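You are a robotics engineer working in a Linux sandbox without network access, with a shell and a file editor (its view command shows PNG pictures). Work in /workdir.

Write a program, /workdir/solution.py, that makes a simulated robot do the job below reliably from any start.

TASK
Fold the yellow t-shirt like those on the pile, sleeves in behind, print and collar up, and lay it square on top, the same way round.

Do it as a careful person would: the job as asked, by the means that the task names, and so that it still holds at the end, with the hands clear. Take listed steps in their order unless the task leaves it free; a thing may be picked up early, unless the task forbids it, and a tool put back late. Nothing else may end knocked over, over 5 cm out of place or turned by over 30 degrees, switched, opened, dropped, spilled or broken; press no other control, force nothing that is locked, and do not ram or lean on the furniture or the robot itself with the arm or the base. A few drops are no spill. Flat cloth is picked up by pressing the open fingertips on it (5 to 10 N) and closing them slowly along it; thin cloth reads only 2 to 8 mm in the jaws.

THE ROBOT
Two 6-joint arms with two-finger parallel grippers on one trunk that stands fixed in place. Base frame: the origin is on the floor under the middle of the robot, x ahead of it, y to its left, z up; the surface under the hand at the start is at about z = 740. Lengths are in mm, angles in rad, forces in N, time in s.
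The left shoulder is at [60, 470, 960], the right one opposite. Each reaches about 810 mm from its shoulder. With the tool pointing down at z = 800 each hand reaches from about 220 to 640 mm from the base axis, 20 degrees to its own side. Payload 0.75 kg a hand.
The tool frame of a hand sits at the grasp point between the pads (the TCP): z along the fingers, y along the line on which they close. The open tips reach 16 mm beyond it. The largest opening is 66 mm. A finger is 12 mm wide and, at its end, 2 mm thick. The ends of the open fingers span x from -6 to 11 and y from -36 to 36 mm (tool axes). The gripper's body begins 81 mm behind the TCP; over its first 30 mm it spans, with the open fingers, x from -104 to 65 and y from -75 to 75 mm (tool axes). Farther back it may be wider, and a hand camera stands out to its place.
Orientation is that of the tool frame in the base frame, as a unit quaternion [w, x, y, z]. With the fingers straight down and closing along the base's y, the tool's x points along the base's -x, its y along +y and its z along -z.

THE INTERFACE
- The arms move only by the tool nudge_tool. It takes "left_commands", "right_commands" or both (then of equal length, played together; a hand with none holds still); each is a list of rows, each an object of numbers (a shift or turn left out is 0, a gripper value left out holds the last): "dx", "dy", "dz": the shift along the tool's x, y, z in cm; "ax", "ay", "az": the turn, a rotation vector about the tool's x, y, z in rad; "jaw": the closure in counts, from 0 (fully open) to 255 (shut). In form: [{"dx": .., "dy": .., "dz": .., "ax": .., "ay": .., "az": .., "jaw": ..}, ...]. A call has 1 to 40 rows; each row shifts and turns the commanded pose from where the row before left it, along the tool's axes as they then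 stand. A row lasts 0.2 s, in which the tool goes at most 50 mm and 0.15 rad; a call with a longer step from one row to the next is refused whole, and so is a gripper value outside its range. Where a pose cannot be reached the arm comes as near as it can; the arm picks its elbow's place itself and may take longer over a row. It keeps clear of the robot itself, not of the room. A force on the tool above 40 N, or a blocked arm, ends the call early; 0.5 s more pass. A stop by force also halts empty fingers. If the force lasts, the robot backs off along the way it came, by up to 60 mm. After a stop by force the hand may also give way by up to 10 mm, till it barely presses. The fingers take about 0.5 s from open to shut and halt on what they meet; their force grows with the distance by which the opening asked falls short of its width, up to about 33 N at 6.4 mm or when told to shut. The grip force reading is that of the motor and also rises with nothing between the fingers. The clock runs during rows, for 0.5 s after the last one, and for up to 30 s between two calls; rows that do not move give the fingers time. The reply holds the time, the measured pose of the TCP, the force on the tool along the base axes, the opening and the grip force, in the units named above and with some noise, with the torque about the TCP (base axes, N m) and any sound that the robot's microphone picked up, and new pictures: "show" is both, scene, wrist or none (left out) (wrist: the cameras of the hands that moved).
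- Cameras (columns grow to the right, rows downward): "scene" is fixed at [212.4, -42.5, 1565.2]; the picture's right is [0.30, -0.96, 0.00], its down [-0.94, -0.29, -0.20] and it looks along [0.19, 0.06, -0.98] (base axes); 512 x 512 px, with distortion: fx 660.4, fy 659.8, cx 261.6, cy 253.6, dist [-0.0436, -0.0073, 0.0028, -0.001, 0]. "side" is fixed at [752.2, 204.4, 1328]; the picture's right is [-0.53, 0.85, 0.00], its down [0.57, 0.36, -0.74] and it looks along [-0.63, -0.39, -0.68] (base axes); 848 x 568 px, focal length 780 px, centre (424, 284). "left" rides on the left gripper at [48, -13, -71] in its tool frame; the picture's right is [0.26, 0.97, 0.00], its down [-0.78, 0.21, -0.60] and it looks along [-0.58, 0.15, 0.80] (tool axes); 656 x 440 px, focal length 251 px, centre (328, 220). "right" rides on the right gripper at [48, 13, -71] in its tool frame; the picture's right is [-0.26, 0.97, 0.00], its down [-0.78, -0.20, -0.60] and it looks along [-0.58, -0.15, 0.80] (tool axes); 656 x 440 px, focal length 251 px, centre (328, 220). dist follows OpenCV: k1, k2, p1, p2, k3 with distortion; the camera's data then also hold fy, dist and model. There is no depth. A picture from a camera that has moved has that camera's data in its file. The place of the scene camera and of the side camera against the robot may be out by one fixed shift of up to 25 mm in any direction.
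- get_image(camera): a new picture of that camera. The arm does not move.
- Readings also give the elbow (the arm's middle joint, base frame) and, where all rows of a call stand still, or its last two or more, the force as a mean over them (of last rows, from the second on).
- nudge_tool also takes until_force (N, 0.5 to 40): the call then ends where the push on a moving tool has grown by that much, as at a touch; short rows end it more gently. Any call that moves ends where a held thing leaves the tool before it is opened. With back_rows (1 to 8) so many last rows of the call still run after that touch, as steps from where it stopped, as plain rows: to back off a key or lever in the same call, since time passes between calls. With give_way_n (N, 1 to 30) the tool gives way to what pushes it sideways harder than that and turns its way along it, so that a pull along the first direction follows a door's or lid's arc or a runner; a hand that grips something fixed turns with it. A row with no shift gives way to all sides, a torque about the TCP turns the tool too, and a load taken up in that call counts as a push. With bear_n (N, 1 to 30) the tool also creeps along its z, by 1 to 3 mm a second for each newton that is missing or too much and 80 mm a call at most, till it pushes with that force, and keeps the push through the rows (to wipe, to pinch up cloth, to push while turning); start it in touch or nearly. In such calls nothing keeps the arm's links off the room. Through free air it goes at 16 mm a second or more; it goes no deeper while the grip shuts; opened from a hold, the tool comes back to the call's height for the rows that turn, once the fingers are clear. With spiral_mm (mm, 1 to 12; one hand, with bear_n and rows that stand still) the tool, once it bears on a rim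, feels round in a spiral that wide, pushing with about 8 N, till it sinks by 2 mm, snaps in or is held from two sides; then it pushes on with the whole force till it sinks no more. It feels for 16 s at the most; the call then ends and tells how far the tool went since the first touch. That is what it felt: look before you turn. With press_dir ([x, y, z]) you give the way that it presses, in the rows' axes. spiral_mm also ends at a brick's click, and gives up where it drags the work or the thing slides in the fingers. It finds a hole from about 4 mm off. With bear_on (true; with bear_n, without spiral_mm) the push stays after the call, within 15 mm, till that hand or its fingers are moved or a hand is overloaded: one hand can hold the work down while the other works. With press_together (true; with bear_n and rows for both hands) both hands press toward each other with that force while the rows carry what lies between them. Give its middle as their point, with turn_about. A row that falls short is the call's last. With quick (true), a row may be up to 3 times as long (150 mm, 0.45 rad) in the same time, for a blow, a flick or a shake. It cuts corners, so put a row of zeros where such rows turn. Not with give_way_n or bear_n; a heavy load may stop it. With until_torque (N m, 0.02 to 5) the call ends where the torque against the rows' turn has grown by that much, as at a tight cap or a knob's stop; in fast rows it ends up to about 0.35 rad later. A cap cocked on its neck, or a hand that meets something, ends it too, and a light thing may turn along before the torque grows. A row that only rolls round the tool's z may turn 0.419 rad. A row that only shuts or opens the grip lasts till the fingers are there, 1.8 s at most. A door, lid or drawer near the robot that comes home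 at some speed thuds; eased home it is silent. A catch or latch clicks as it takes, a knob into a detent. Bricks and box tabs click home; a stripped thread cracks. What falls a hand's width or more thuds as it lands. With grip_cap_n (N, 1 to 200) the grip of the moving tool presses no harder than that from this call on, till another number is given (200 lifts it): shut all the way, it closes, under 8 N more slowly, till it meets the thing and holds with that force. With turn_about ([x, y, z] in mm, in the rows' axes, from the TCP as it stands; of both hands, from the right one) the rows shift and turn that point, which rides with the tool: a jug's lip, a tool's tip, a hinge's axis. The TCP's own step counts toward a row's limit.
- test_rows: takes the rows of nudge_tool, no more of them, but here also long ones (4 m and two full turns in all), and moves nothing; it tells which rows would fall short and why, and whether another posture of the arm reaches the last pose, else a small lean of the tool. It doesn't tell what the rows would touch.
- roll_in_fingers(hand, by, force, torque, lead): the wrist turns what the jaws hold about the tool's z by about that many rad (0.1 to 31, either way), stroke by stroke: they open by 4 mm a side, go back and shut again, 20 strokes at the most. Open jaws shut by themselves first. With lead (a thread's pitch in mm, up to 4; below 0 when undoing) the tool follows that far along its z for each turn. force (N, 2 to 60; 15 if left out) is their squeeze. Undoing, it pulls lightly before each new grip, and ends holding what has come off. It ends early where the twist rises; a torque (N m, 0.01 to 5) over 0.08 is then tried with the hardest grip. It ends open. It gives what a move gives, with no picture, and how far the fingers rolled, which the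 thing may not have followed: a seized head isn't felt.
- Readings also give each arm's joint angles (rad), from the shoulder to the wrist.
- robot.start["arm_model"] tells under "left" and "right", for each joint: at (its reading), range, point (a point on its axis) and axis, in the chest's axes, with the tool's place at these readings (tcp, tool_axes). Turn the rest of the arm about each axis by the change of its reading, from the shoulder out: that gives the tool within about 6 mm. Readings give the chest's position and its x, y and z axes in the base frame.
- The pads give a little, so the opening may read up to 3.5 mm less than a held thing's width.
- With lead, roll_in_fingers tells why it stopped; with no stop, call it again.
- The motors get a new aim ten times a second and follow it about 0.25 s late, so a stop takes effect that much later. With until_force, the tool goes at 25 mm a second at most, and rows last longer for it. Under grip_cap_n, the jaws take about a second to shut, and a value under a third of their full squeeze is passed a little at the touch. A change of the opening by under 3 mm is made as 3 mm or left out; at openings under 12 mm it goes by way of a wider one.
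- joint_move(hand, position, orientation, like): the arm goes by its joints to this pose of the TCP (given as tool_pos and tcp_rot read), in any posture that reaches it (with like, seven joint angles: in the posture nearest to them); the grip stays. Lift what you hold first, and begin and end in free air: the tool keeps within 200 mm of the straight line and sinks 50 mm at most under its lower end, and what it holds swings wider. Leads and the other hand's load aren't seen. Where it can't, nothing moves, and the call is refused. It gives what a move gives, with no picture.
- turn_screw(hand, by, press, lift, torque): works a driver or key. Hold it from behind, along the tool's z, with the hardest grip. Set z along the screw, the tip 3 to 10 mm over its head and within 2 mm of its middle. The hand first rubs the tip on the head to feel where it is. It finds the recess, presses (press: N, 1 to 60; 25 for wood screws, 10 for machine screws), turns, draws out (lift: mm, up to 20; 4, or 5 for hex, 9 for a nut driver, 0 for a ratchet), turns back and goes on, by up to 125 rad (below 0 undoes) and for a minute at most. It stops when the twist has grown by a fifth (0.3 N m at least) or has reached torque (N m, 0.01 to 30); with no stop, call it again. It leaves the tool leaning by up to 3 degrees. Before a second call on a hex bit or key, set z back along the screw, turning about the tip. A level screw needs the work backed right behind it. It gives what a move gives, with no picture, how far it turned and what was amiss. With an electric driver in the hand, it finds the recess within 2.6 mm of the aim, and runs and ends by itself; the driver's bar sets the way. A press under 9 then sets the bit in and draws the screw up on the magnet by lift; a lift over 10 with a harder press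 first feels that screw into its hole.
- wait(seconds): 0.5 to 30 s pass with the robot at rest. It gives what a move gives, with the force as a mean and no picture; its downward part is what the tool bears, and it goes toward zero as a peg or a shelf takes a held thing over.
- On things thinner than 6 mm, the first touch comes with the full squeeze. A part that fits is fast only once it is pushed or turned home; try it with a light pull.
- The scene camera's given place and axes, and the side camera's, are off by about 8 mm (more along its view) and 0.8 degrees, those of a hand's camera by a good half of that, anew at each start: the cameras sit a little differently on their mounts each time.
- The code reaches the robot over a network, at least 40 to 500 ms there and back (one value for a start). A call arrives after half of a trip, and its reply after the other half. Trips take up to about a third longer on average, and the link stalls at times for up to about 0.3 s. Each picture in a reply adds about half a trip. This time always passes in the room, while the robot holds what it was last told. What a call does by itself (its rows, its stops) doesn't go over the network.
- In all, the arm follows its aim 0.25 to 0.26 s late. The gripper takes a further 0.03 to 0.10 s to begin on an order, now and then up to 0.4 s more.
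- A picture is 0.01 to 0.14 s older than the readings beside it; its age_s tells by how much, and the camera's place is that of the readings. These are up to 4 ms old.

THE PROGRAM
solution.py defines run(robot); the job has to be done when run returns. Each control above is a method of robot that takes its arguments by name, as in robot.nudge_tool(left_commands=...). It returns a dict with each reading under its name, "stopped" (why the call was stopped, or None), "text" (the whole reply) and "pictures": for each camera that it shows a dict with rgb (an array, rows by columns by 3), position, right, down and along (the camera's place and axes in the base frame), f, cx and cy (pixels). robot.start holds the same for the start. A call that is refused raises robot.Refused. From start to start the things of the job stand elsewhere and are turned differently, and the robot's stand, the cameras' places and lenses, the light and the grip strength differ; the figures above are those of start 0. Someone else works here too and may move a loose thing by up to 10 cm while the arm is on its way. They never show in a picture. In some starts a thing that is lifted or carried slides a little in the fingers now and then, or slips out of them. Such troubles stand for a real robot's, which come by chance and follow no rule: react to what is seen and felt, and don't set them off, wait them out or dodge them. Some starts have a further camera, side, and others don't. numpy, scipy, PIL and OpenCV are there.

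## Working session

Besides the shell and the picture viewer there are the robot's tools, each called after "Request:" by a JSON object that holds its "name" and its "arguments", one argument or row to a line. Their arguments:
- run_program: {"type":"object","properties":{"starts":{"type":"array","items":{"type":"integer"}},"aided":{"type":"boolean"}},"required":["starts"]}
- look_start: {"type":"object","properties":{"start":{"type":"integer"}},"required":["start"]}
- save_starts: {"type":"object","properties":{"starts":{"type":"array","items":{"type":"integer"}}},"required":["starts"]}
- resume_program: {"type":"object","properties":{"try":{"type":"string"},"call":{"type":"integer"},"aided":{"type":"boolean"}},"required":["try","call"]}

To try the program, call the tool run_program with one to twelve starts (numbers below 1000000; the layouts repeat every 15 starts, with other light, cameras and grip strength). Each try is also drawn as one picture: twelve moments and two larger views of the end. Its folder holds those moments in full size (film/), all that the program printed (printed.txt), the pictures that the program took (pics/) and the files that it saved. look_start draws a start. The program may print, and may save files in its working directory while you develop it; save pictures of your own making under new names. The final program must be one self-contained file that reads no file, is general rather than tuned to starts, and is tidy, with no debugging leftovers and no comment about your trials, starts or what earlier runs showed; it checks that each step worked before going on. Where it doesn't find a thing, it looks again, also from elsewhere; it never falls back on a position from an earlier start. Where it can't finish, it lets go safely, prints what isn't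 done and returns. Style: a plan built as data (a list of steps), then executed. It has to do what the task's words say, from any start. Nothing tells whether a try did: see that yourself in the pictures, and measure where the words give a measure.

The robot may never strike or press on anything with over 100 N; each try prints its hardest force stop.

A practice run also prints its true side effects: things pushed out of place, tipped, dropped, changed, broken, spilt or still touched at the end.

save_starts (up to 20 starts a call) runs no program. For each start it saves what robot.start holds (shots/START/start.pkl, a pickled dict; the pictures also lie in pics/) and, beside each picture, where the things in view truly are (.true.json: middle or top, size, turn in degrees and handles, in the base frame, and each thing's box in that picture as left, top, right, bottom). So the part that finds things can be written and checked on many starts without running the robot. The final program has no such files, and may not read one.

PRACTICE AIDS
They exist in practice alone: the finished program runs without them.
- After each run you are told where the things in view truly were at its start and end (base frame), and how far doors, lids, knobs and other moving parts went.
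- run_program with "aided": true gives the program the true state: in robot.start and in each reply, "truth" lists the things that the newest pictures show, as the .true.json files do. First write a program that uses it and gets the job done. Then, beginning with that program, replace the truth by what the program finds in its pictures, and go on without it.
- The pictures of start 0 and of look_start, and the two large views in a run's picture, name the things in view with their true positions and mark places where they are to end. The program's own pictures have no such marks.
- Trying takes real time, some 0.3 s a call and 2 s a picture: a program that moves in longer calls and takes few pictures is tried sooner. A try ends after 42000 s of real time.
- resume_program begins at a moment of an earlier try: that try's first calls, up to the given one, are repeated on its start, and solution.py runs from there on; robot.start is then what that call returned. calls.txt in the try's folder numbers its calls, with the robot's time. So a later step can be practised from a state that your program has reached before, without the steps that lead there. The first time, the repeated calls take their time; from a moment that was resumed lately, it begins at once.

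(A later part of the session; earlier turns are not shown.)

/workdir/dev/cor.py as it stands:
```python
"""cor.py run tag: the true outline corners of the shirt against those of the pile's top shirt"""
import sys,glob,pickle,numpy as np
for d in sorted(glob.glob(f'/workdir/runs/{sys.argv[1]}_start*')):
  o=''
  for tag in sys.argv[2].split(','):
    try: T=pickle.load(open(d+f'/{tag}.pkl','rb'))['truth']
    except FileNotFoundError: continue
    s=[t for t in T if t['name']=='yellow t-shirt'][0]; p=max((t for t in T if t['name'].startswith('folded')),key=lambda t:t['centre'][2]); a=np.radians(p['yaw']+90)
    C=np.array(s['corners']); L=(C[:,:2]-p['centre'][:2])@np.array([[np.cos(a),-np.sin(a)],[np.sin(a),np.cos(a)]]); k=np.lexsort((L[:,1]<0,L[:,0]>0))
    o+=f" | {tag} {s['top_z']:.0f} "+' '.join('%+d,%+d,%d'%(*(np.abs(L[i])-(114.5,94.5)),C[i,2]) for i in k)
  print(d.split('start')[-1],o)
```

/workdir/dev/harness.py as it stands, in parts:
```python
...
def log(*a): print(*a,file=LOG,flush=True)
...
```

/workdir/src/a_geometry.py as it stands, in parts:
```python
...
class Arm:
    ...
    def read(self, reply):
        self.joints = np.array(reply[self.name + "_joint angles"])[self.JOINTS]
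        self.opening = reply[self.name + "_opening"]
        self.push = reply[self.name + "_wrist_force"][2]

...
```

Request:
{"name": "run_program", "arguments": {
  "starts": [330,331,332,334,335,336,337,339,340,341,342,344],
  "aided": true
}}

```text
start 330: the program ran to its end; ended at 538 s after 381 calls; force stops 0; side effects: none; picture: runs/033_start330/film.png
truly, at the start (base frame, mm): yellow t-shirt middle [450.0, 47.0, 742.0], its own corners (two of the hem, then the upper outer ends) [[217.0, -118.0, 742.0], [220.0, 215.0, 742.0], [567.0, 298.0, 743.0], [563.0, -206.0, 743.0]], the middle of its top edge [653.0, 45.0, 742.0], 100% lying open; folded yellow t-shirt middle [393.0, -440.0, 792.0], turned -79.0 degrees
truly, at the end (base frame, mm): yellow t-shirt middle [381.0, -426.0, 812.0], its own corners (two of the hem, then the upper outer ends) [[449.0, -312.0, 774.0], [487.0, -427.0, 808.0], [409.0, -388.0, 816.0], [421.0, -468.0, 811.0]], the middle of its top edge [483.0, -391.0, 822.0], 28% lying open; folded yellow t-shirt middle [393.0, -440.0, 792.0], turned -79.0 degrees; folded yellow t-shirt middle [405.0, -435.0, 771.0], turned -78.0 degrees; folded yellow t-shirt middle [399.0, -431.0, 750.0], turned -81.0 degrees

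start 331: the program ran to its end; ended at 593 s after 413 calls; force stops 0; side effects: none; picture: runs/033_start331/film.png
truly, at the start (base frame, mm): yellow t-shirt middle [427.0, -38.0, 742.0], its own corners (two of the hem, then the upper outer ends) [[200.0, -210.0, 742.0], [192.0, 123.0, 742.0], [536.0, 217.0, 743.0], [548.0, -288.0, 743.0]], the middle of its top edge [630.0, -33.0, 742.0], 100% lying open; folded yellow t-shirt middle [373.0, -454.0, 792.0], turned -113.0 degrees; folded yellow t-shirt middle [380.0, -459.0, 771.0], turned -112.0 degrees; folded yellow t-shirt middle [376.0, -449.0, 750.0], turned -114.0 degrees
truly, at the end (base frame, mm): yellow t-shirt middle [354.0, -443.0, 815.0], its own corners (two of the hem, then the upper outer ends) [[462.0, -442.0, 810.0], [437.0, -521.0, 818.0], [386.0, -420.0, 821.0], [360.0, -489.0, 813.0]], the middle of its top edge [451.0, -483.0, 806.0], 26% lying open; folded yellow t-shirt middle [373.0, -454.0, 792.0], turned -113.0 degrees; folded yellow t-shirt middle [380.0, -459.0, 771.0], turned -112.0 degrees; folded yellow t-shirt middle [376.0, -449.0, 750.0], turned -114.0 degrees
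!! ['follow', 'follow', 'move'] stopped in row 6 (right hand): the held thing left the tool; the commanded pose is now the
Broke off the step 'fold the far side and sleeve in': the cloth slipped out of the fingers.

start 332: the program ran to its end; ended at 674 s after 385 calls; force stops 0; side effects: none; picture: runs/033_start332/film.png
truly, at the start (base frame, mm): yellow t-shirt middle [441.0, -34.0, 742.0], its own corners (two of the hem, then the upper outer ends) [[199.0, -184.0, 742.0], [221.0, 148.0, 742.0], [573.0, 210.0, 743.0], [538.0, -293.0, 743.0]], the middle of its top edge [643.0, -47.0, 742.0], 100% lying open; folded yellow t-shirt middle [368.0, -488.0, 792.0], turned -88.0 degrees; folded yellow t-shirt middle [380.0, -488.0, 771.0], turned -87.0 degrees; folded yellow t-shirt middle [373.0, -484.0, 750.0], turned -89.0 degrees
truly, at the end (base frame, mm): yellow t-shirt middle [351.0, -487.0, 814.0], its own corners (two of the hem, then the upper outer ends) [[460.0, -436.0, 808.0], [445.0, -553.0, 805.0], [384.0, -455.0, 822.0], [369.0, -533.0, 807.0]], the middle of its top edge [461.0, -483.0, 809.0], 28% lying open; folded yellow t-shirt middle [367.0, -488.0, 792.0], turned -88.0 degrees; folded yellow t-shirt middle [380.0, -488.0, 771.0], turned -87.0 degrees; folded yellow t-shirt middle [373.0, -484.0, 750.0], turned -89.0 degrees
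!! ['fold_side', 'grab', 'pinch'] stopped in row 2 (left hand): the held thing left the tool; the commanded pose is now the

start 334: the program ran to its end; ended at 594 s after 381 calls; force stops 0; side effects: none; picture: runs/033_start334/film.png
truly, at the start (base frame, mm): yellow t-shirt middle [470.0, 106.0, 742.0], its own corners (two of the hem, then the upper outer ends) [[233.0, -53.0, 742.0], [244.0, 280.0, 742.0], [593.0, 354.0, 743.0], [576.0, -150.0, 743.0]], the middle of its top edge [673.0, 99.0, 742.0], 100% lying open; folded yellow t-shirt middle [351.0, -304.0, 792.0], turned -88.0 degrees; folded yellow t-shirt middle [364.0, -303.0, 771.0], turned -87.0 degrees; folded yellow t-shirt middle [357.0, -300.0, 750.0], turned -89.0 degrees
truly, at the end (base frame, mm): yellow t-shirt middle [342.0, -300.0, 813.0], its own corners (two of the hem, then the upper outer ends) [[442.0, -246.0, 813.0], [455.0, -336.0, 811.0], [367.0, -253.0, 818.0], [370.0, -344.0, 812.0]], the middle of its top edge [450.0, -282.0, 804.0], 28% lying open; folded yellow t-shirt middle [351.0, -304.0, 792.0], turned -88.0 degrees; folded yellow t-shirt middle [364.0, -303.0, 771.0], turned -87.0 degrees; folded yellow t-shirt middle [357.0, -300.0, 750.0], turned -89.0 degrees

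start 335: the program ran to its end; ended at 667 s after 381 calls; force stops 0; side effects: none; picture: runs/033_start335/film.png
truly, at the start (base frame, mm): yellow t-shirt middle [414.0, -38.0, 742.0], its own corners (two of the hem, then the upper outer ends) [[180.0, -201.0, 742.0], [185.0, 132.0, 742.0], [533.0, 212.0, 743.0], [525.0, -292.0, 743.0]], the middle of its top edge [617.0, -42.0, 742.0], 100% lying open; folded yellow t-shirt middle [323.0, -476.0, 792.0], turned -89.0 degrees; folded yellow t-shirt middle [336.0, -476.0, 771.0], turned -88.0 degrees; folded yellow t-shirt middle [328.0, -472.0, 750.0], turned -90.0 degrees
truly, at the end (base frame, mm): yellow t-shirt middle [306.0, -472.0, 814.0], its own corners (two of the hem, then the upper outer ends) [[396.0, -434.0, 809.0], [398.0, -515.0, 811.0], [342.0, -453.0, 814.0], [333.0, -512.0, 816.0]], the middle of its top edge [417.0, -457.0, 804.0], 28% lying open; folded yellow t-shirt middle [323.0, -476.0, 792.0], turned -89.0 degrees; folded yellow t-shirt middle [336.0, -476.0, 771.0], turned -88.0 degrees; folded yellow t-shirt middle [328.0, -472.0, 750.0], turned -90.0 degrees

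start 336: the program ran to its end; ended at 650 s after 384 calls; force stops 0; side effects: none; picture: runs/033_start336/film.png
truly, at the start (base frame, mm): yellow t-shirt middle [427.0, -68.0, 742.0], its own corners (two of the hem, then the upper outer ends) [[196.0, -235.0, 742.0], [195.0, 98.0, 742.0], [542.0, 184.0, 743.0], [542.0, -320.0, 743.0]], the middle of its top edge [630.0, -68.0, 742.0], 100% lying open; folded yellow t-shirt middle [437.0, -528.0, 792.0], turned -115.0 degrees; folded yellow t-shirt middle [443.0, -531.0, 771.0], turned -114.0 degrees; folded yellow t-shirt middle [440.0, -522.0, 750.0], turned -117.0 degrees
truly, at the end (base frame, mm): yellow t-shirt middle [416.0, -520.0, 815.0], its own corners (two of the hem, then the upper outer ends) [[523.0, -542.0, 806.0], [461.0, -613.0, 804.0], [457.0, -513.0, 821.0], [411.0, -564.0, 823.0]], the middle of its top edge [509.0, -575.0, 804.0], 27% lying open; folded yellow t-shirt middle [436.0, -528.0, 792.0], turned -115.0 degrees; folded yellow t-shirt middle [443.0, -531.0, 771.0], turned -114.0 degrees; folded yellow t-shirt middle [440.0, -522.0, 750.0], turned -117.0 degrees

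start 337: the program ran to its end; ended at 597 s after 403 calls; force stops 0; side effects: none; picture: runs/033_start337/film.png
truly, at the start (base frame, mm): yellow t-shirt middle [436.0, 70.0, 742.0], its own corners (two of the hem, then the upper outer ends) [[205.0, -97.0, 742.0], [204.0, 236.0, 742.0], [550.0, 323.0, 743.0], [552.0, -182.0, 743.0]], the middle of its top edge [639.0, 70.0, 742.0], 100% lying open; folded yellow t-shirt middle [334.0, -373.0, 792.0], turned -111.0 degrees; folded yellow t-shirt middle [342.0, -379.0, 771.0], turned -110.0 degrees; folded yellow t-shirt middle [337.0, -370.0, 750.0], turned -113.0 degrees
truly, at the end (base frame, mm): yellow t-shirt middle [321.0, -373.0, 814.0], its own corners (two of the hem, then the upper outer ends) [[432.0, -376.0, 811.0], [392.0, -467.0, 812.0], [351.0, -337.0, 816.0], [328.0, -418.0, 813.0]], the middle of its top edge [422.0, -414.0, 820.0], 27% lying open; folded yellow t-shirt middle [334.0, -373.0, 792.0], turned -111.0 degrees; folded yellow t-shirt middle [341.0, -379.0, 771.0], turned -110.0 degrees; folded yellow t-shirt middle [337.0, -370.0, 750.0], turned -113.0 degrees
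!! ['follow', 'follow', 'move'] stopped in row 6 (right hand): the held thing left the tool; the commanded pose is now the
Broke off the step 'fold the far side and sleeve in': the cloth slipped out of the fingers.

start 339: the program ran to its end; ended at 556 s after 375 calls; force stops 0; side effects: none; picture: runs/033_start339/film.png
truly, at the start (base frame, mm): yellow t-shirt middle [429.0, 23.0, 742.0], its own corners (two of the hem, then the upper outer ends) [[181.0, -117.0, 742.0], [217.0, 214.0, 742.0], [569.0, 261.0, 742.0], [515.0, -240.0, 743.0]], the middle of its top edge [631.0, 1.0, 742.0], 100% lying open; folded yellow t-shirt middle [339.0, -400.0, 792.0], turned -69.0 degrees; folded yellow t-shirt middle [350.0, -401.0, 771.0], turned -68.0 degrees; folded yellow t-shirt middle [342.0, -396.0, 750.0], turned -70.0 degrees
truly, at the end (base frame, mm): yellow t-shirt middle [325.0, -401.0, 816.0], its own corners (two of the hem, then the upper outer ends) [[414.0, -325.0, 811.0], [424.0, -439.0, 812.0], [331.0, -340.0, 823.0], [361.0, -435.0, 818.0]], the middle of its top edge [432.0, -377.0, 804.0], 27% lying open; folded yellow t-shirt middle [339.0, -400.0, 792.0], turned -69.0 degrees; folded yellow t-shirt middle [350.0, -401.0, 771.0], turned -68.0 degrees; folded yellow t-shirt middle [342.0, -396.0, 750.0], turned -70.0 degrees

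start 340: the program ran to its end; ended at 691 s after 376 calls; force stops 0; side effects: none; picture: runs/033_start340/film.png
truly, at the start (base frame, mm): yellow t-shirt middle [447.0, 139.0, 742.0], its own corners (two of the hem, then the upper outer ends) [[228.0, -43.0, 742.0], [204.0, 289.0, 742.0], [543.0, 399.0, 743.0], [580.0, -104.0, 743.0]], the middle of its top edge [649.0, 154.0, 742.0], 100% lying open; folded yellow t-shirt middle [399.0, -294.0, 792.0], turned -95.0 degrees; folded yellow t-shirt middle [409.0, -300.0, 771.0], turned -94.0 degrees; folded yellow t-shirt middle [403.0, -296.0, 750.0], turned -96.0 degrees
truly, at the end (base frame, mm): yellow t-shirt middle [384.0, -297.0, 815.0], its own corners (two of the hem, then the upper outer ends) [[515.0, -231.0, 810.0], [486.0, -373.0, 816.0], [417.0, -264.0, 814.0], [397.0, -344.0, 811.0]], the middle of its top edge [489.0, -316.0, 804.0], 28% lying open; folded yellow t-shirt middle [399.0, -294.0, 792.0], turned -95.0 degrees; folded yellow t-shirt middle [409.0, -300.0, 771.0], turned -94.0 degrees; folded yellow t-shirt middle [403.0, -296.0, 750.0], turned -96.0 degrees

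start 341: the program ran to its end; ended at 630 s after 374 calls; force stops 0; side effects: none; picture: runs/033_start341/film.png
truly, at the start (base frame, mm): yellow t-shirt middle [459.0, 93.0, 742.0], its own corners (two of the hem, then the upper outer ends) [[229.0, -75.0, 742.0], [227.0, 258.0, 742.0], [572.0, 346.0, 743.0], [576.0, -159.0, 743.0]], the middle of its top edge [662.0, 94.0, 742.0], 100% lying open; folded yellow t-shirt middle [421.0, -396.0, 792.0], turned -105.0 degrees; folded yellow t-shirt middle [430.0, -405.0, 771.0], turned -103.0 degrees; folded yellow t-shirt middle [425.0, -396.0, 750.0], turned -106.0 degrees
truly, at the end (base frame, mm): yellow t-shirt middle [405.0, -391.0, 814.0], its own corners (two of the hem, then the upper outer ends) [[549.0, -361.0, 816.0], [506.0, -468.0, 817.0], [433.0, -374.0, 819.0], [405.0, -431.0, 814.0]], the middle of its top edge [502.0, -418.0, 810.0], 28% lying open; folded yellow t-shirt middle [421.0, -396.0, 792.0], turned -105.0 degrees; folded yellow t-shirt middle [430.0, -405.0, 771.0], turned -103.0 degrees; folded yellow t-shirt middle [425.0, -396.0, 750.0], turned -106.0 degrees
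!! ['follow', 'follow', 'move'] stopped in row 5 (right hand): the held thing left the tool; the commanded pose is now the

start 342: the program ran to its end; ended at 553 s after 380 calls; force stops 0; side effects: none; picture: runs/033_start342/film.png
truly, at the start (base frame, mm): yellow t-shirt middle [437.0, 91.0, 742.0], its own corners (two of the hem, then the upper outer ends) [[192.0, -55.0, 742.0], [222.0, 277.0, 742.0], [574.0, 331.0, 743.0], [525.0, -169.0, 742.0]], the middle of its top edge [639.0, 72.0, 742.0], 100% lying open; folded yellow t-shirt middle [352.0, -349.0, 792.0], turned -84.0 degrees; folded yellow t-shirt middle [365.0, -345.0, 771.0], turned -83.0 degrees; folded yellow t-shirt middle [358.0, -342.0, 750.0], turned -86.0 degrees
truly, at the end (base frame, mm): yellow t-shirt middle [345.0, -353.0, 815.0], its own corners (two of the hem, then the upper outer ends) [[463.0, -270.0, 796.0], [442.0, -379.0, 812.0], [369.0, -336.0, 825.0], [369.0, -387.0, 812.0]], the middle of its top edge [451.0, -344.0, 804.0], 28% lying open; folded yellow t-shirt middle [352.0, -349.0, 792.0], turned -84.0 degrees; folded yellow t-shirt middle [365.0, -345.0, 771.0], turned -83.0 degrees; folded yellow t-shirt middle [358.0, -342.0, 750.0], turned -86.0 degrees

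start 344: the program ran to its end; ended at 589 s after 378 calls; force stops 0; side effects: none; picture: runs/033_start344/film.png
truly, at the start (base frame, mm): yellow t-shirt middle [462.0, 153.0, 742.0], its own corners (two of the hem, then the upper outer ends) [[276.0, -63.0, 742.0], [198.0, 261.0, 742.0], [515.0, 426.0, 743.0], [633.0, -65.0, 743.0]], the middle of its top edge [659.0, 201.0, 742.0], 100% lying open; folded yellow t-shirt middle [462.0, -299.0, 792.0], turned -97.0 degrees; folded yellow t-shirt middle [471.0, -307.0, 771.0], turned -96.0 degrees; folded yellow t-shirt middle [466.0, -303.0, 750.0], turned -99.0 degrees
truly, at the end (base frame, mm): yellow t-shirt middle [435.0, -307.0, 814.0], its own corners (two of the hem, then the upper outer ends) [[551.0, -262.0, 820.0], [541.0, -402.0, 815.0], [470.0, -276.0, 829.0], [448.0, -354.0, 810.0]], the middle of its top edge [540.0, -321.0, 804.0], 27% lying open; folded yellow t-shirt middle [461.0, -299.0, 792.0], turned -97.0 degrees; folded yellow t-shirt middle [471.0, -307.0, 771.0], turned -96.0 degrees; folded yellow t-shirt middle [466.0, -303.0, 750.0], turned -99.0 degrees
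```

```bash
cd /workdir; python3 dev/cor.py 033 neat; python3 dev/n1.py 033 neat | cut -c1-70; for d in runs/033*; do echo ${d#*start} $(grep CHECK $d/log.txt | grep False | cut -d' ' -f2) $(grep -E "^TRUTH (end|brushed|mid|neat)" $d/log.txt | grep -o "top_z': [0-9]*" | cut -c9-) filled $(grep filled $d/log.txt | sort | head -1 | cut -c10-); done; python3 dev/sheet.py 033 end,mid,neat 6 240
```

```text
330  | neat 835 +4,-6,817 -35,+3,814 -37,+28,767 -3,-54,818
331  | neat 842 -1,-4,811 -8,+0,815 -43,-6,815 -23,-18,810
332  | neat 834 -5,+4,825 -12,+0,822 -23,-1,814 -18,-13,821
334  | neat 834 +0,-4,818 -25,+7,815 -28,+5,816 -12,-13,811
335  | neat 840 +0,-1,817 -15,+8,807 -36,+9,815 -12,-15,811
336  | neat 839 -10,+5,820 -5,+4,807 -26,-21,823 -33,+1,810
337  | neat 834 -7,-8,820 -13,+3,810 -25,-22,817 -19,-6,806
339  | neat 841 -15,+0,812 -7,-7,805 -18,-23,811 -20,-5,810
340  | neat 841 -19,-6,822 +0,+0,816 -10,-11,808 -32,+4,803
341  | neat 836 -10,+1,820 -10,+5,813 -1,-18,809 -15,-24,815
342  | neat 842 -31,-5,824 -12,+5,813 +4,-27,796 -16,-3,810
344  | neat 837 +2,-14,824 -4,+15,815 -31,-28,826 -27,+5,808
330 neat dz 33.0 area 0.94 print [11.3  9. ] box [ 0.7 13. ] 4 [-1.7 1
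331 neat dz 30.0 area 0.96 print [-3.3 -5. ] box [-6.6  0.8] 2 [  1.2 
332 neat dz 24.0 area 0.88 print [-2.4 -2. ] box [-1.   0.4] -1 [ -4.3
334 neat dz 30.0 area 0.99 print [7.4 2.4] box [3.3 6.3] 5 [  0.9  10.
335 neat dz 30.0 area 0.91 print [4.2 0.4] box [-6.9  3.8] 3 [-1.8 17.
336 neat dz 33.0 area 0.91 print [-2.6 -5.4] box [-12.8  -3.7] -4 [-14
337 neat dz 30.0 area 0.98 print [  5.5 -11.1] box [-0.1 -8.3] -2 [ -0
339 neat dz 33.0 area 0.93 print [ 7.7 -6.7] box [-3.1  1. ] -4 [-11.1
340 neat dz 27.0 area 0.96 print [  3.5 -12. ] box [ -3.3 -10. ] -4 [ 
341 neat dz 33.0 area 0.94 print [-7.6 -5.6] box [ 0.  -1.4] -1 [  3.2
342 neat dz 36.0 area 0.77 print [ 12.6 -16.1] box [-0.5  1.3] -3 [-10
344 neat dz 24.0 area 0.97 print [ -7.8 -14.9] box [-13.1 -12. ] -1 [ 
330 851 851 840 835 filled 0.94
331 foldB 848 847 840 842 filled 0.94
332 864 845 836 834 filled 0.94
334 844 840 834 834 filled 0.95
335 862 853 839 840 filled 0.94
336 848 848 839 839 filled 0.93
337 foldB 854 846 838 834 filled 0.93
339 850 850 843 841 filled 0.91
340 859 845 843 841 filled 0.95
341 847 844 839 836 filled 0.94
342 855 855 854 842 filled 0.96
344 857 842 839 837 filled 0.95
```

View /workdir/tmp/m.png

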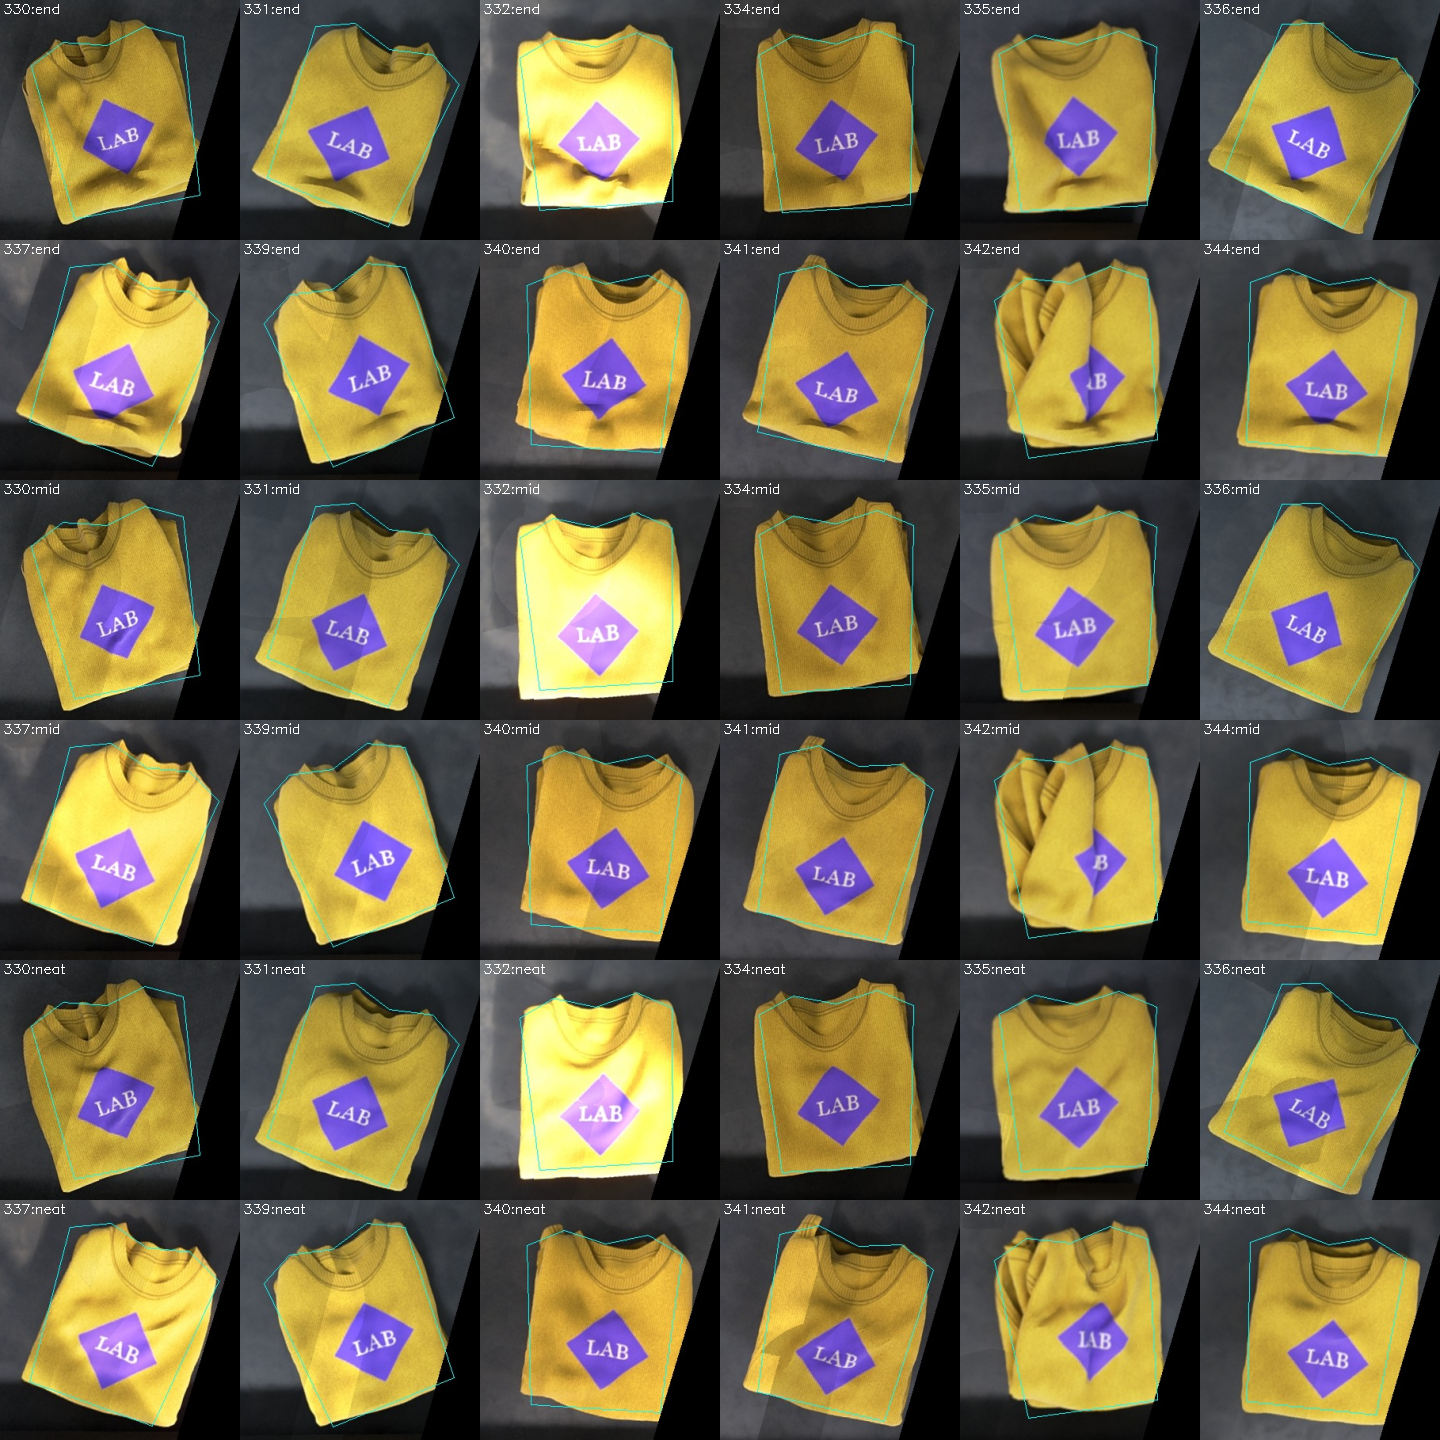

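```bash
cd /workdir; cat > dev/grip.py <<'E'
import sys,glob,re,numpy as np
nums=lambda s:list(map(float,re.findall(r'-?\d+\.?\d*',s.replace('float64','').replace('pile2',''))))
for run in sys.argv[1:]:
  for d in sorted(glob.glob(f'/workdir/runs/{run}_start*')):
    T=open(d+'/log.txt').read()
    if 'TRUTH F2' not in T: continue
    L=T[T.rindex('STEP end'):].split('\n'); m=nums([l for l in L if l.startswith('CHECK end')][0]); a=np.radians(m[2]); A=np.array([[np.cos(a),np.sin(a)],[-np.sin(a),np.cos(a)]])
    loc=lambda l:A@(np.array(nums(l[l.index(' r [')+3:])[:2])-m[:2])+(m[3]/2,0)
    p0=[l for l in L if 'press>hold' in l][-1]; p1=[l for l in L if 'grab>pinch' in l][-1]
    c=A@(np.array(nums([l for l in T.split('\n') if l.startswith('TRUTH half')][-1].split('centre')[1])[:2])-m[:2])
    l=[l for l in L if l.startswith('TRUTH end')][0]; P=eval(l[l.index('} [[')+2:])
    print(d.split('start')[-1],'v %+.0f>%+.0f'%(loc(p0)[1],loc(p1)[1]),'mass %+.0f'%c[1],'bite %.0f'%loc(p1)[0],p1.split()[-1],'hem %d %d'%(P[0][1],P[1][1]),'neck %d,%d'%(P[4][1],P[4][2]),end=' | ' if int(d[-1])%2 else '\n')
E
python3 dev/grip.py 027 031 032 033; echo; for s in 331 337 341 334; do awk '/STEP foldB/,/CHECK foldB/' runs/033_start$s/log.txt | grep -E "local|grab>pinch|follow>move" | head -4 | sed 's/#.*| r/r/; s/  */ /g' | tr '\n' ';' | cut -c1-260; echo; done
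```

```text
210 v -6>-1 mass +2 bite 45 o6.8 hem 36 -82 neck 1,805
211 v -6>-0 mass -4 bite 43 o6.6 hem 22 -19 neck 2,809 | 212 v -8>-2 mass -1 bite 54 o7.4 hem 50 -73 neck 10,804
213 v -5>-1 mass -3 bite 50 o7.8 hem 29 -51 neck -19,812 | 214 v -4>-1 mass +2 bite 51 o7.0 hem 16 -78 neck -18,804
215 v -7>-1 mass -1 bite 48 o7.2 hem 45 -68 neck 7,804 | 216 v -5>+1 mass +1 bite 43 o7.9 hem 35 -66 neck -22,828
217 v -5>+3 mass -2 bite 54 o6.7 hem 64 -107 neck -12,804 | 219 v -7>-1 mass -7 bite 43 o8.4 hem 34 -41 neck -10,804 | 221 v -6>-0 mass -1 bite 53 o7.6 hem 32 -80 neck -5,804 | 222 v -5>-1 mass +0 bite 49 o8.0 hem 52 -58 neck 0,804
223 v -7>+0 mass +4 bite 55 o7.6 hem 53 -42 neck 0,804 | 300 v -5>+3 mass -1 bite 51 o7.8 hem 33 -22 neck 3,820
301 v -5>-1 mass -7 bite 48 o7.8 hem 37 -40 neck -5,807 | 302 v -5>+1 mass +2 bite 51 o8.8 hem 39 -48 neck 2,840
304 v -7>-2 mass -2 bite 49 o8.7 hem 43 -49 neck -12,830
305 v -6>-0 mass -6 bite 46 o6.6 hem 67 -19 neck 6,804 | 306 v -8>-2 mass +0 bite 52 o8.6 hem 63 -59 neck 10,821
307 v -8>-1 mass -5 bite 48 o8.6 hem 63 -12 neck 17,807 | 308 v -7>-2 mass -4 bite 48 o7.6 hem 42 -44 neck -2,806
309 v -7>-1 mass -5 bite 50 o8.7 hem 51 -36 neck 0,810 | 310 v -7>-2 mass +3 bite 51 o8.1 hem 51 -28 neck 1,804
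311 v -5>-2 mass -2 bite 53 o8.1 hem 65 -79 neck -1,804 | 312 v -9>-2 mass -1 bite 47 o7.6 hem 46 -6 neck 4,819
315 v +0>+7 mass -2 bite 44 o7.4 hem 24 -49 neck 5,815 | 316 v -0>+5 mass -7 bite 46 o9.0 hem 45 -10 neck 9,811
317 v -0>+4 mass +2 bite 46 o7.2 hem 31 -56 neck -2,804 | 318 v +0>+5 mass -3 bite 49 o9.2 hem 48 -25 neck -13,804
319 v +1>+6 mass -4 bite 49 o7.8 hem 4 -30 neck -15,804 | 322 v -0>+6 mass -5 bite 46 o7.2 hem 68 -30 neck 3,804
323 v +3>+8 mass -6 bite 46 o8.3 hem 34 -4 neck 8,836 | 325 v -1>+5 mass -1 bite 47 o9.0 hem 37 -47 neck -8,819 | 326 v +0>+5 mass -1 bite 50 o7.3 hem 71 -76 neck -10,804
327 v -0>+7 mass -1 bite 46 o6.8 hem 5 -30 neck -2,804 | 328 v +0>+7 mass +6 bite 51 o7.6 hem 44 -55 neck 16,805
330 v +2>+8 mass -4 bite 52 o7.8 hem 113 -7 neck 33,822
331 v +0>+5 mass -5 bite 46 o7.5 hem 34 -45 neck -13,804 | 332 v +0>+6 mass -2 bite 51 o6.9 hem 42 -62 neck 4,808
334 v +1>+6 mass -2 bite 52 o8.1 hem 44 -36 neck 15,804
335 v +1>+6 mass +0 bite 44 o8.9 hem 33 -32 neck 21,804 | 336 v +2>+8 mass +2 bite 51 o8.4 hem 31 -49 neck 0,804
337 v -1>+4 mass -5 bite 49 o8.8 hem 28 -60 neck -2,831 | 339 v +1>+6 mass -8 bite 47 o6.9 hem 35 -65 neck -9,804 | 340 v -1>+6 mass -0 bite 48 o7.0 hem 68 -71 neck -17,804
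341 v -2>+4 mass -4 bite 49 o7.9 hem 52 -52 neck -10,807 | 342 v +1>+6 mass -2 bite 50 o7.2 hem 59 -44 neck -9,804
344 v -2>+2 mass +3 bite 49 o8.4 hem 48 -93 neck -8,804

foldB local [-0.5 1.6] 0.2;foldB local [2.4 7.3] 2.0;r [488.1 -50.7 746. 91.6 -5.2 16.7] e[1.7 3.9 7. ] Fz8.6 o2.2;r [451.6 -57.2 765.8 91.5 5.5 10.5] e[0. 0. 0.] Fz-1.2 o0.0;

foldB local [2.3 1.3] 0.3;foldB local [2.3 5. ] 0.1;r [485.6 -54.3 745.9 90.4 -4.9 14.6] e[3.2 5.8 7. ] Fz8.5 o2.8;r [447.5 -63.2 765.1 90.6 5.6 9.5] e[0. 0. 0.] Fz0.8 o0.0;

foldB local [ 1.4 -0.2] 0.0;foldB local [1.9 5.2] 1.0;r [488.4 -56.1 745.6 90.8 -4.9 14.4] e[2.9 5.2 7. ] Fz7.6 o1.6;r [451.3 -62.1 765.9 90.8 6. 9.6] e[ -1.4 -0.4 -14.7] Fz-2.7 o1.6;

foldB local [-0.2 1.9] 0.5;foldB local [0.7 3.3] -0.7;r [485.7 -64.8 744.2 88.4 -4.2 11. ] e[3. 5.5 7. ] Fz8.3 o2.2;r [448. -70.4 765.1 88.2 6. 6.8] e[ -2. 0.1 -14.1] Fz-3.0 o2.2;
```

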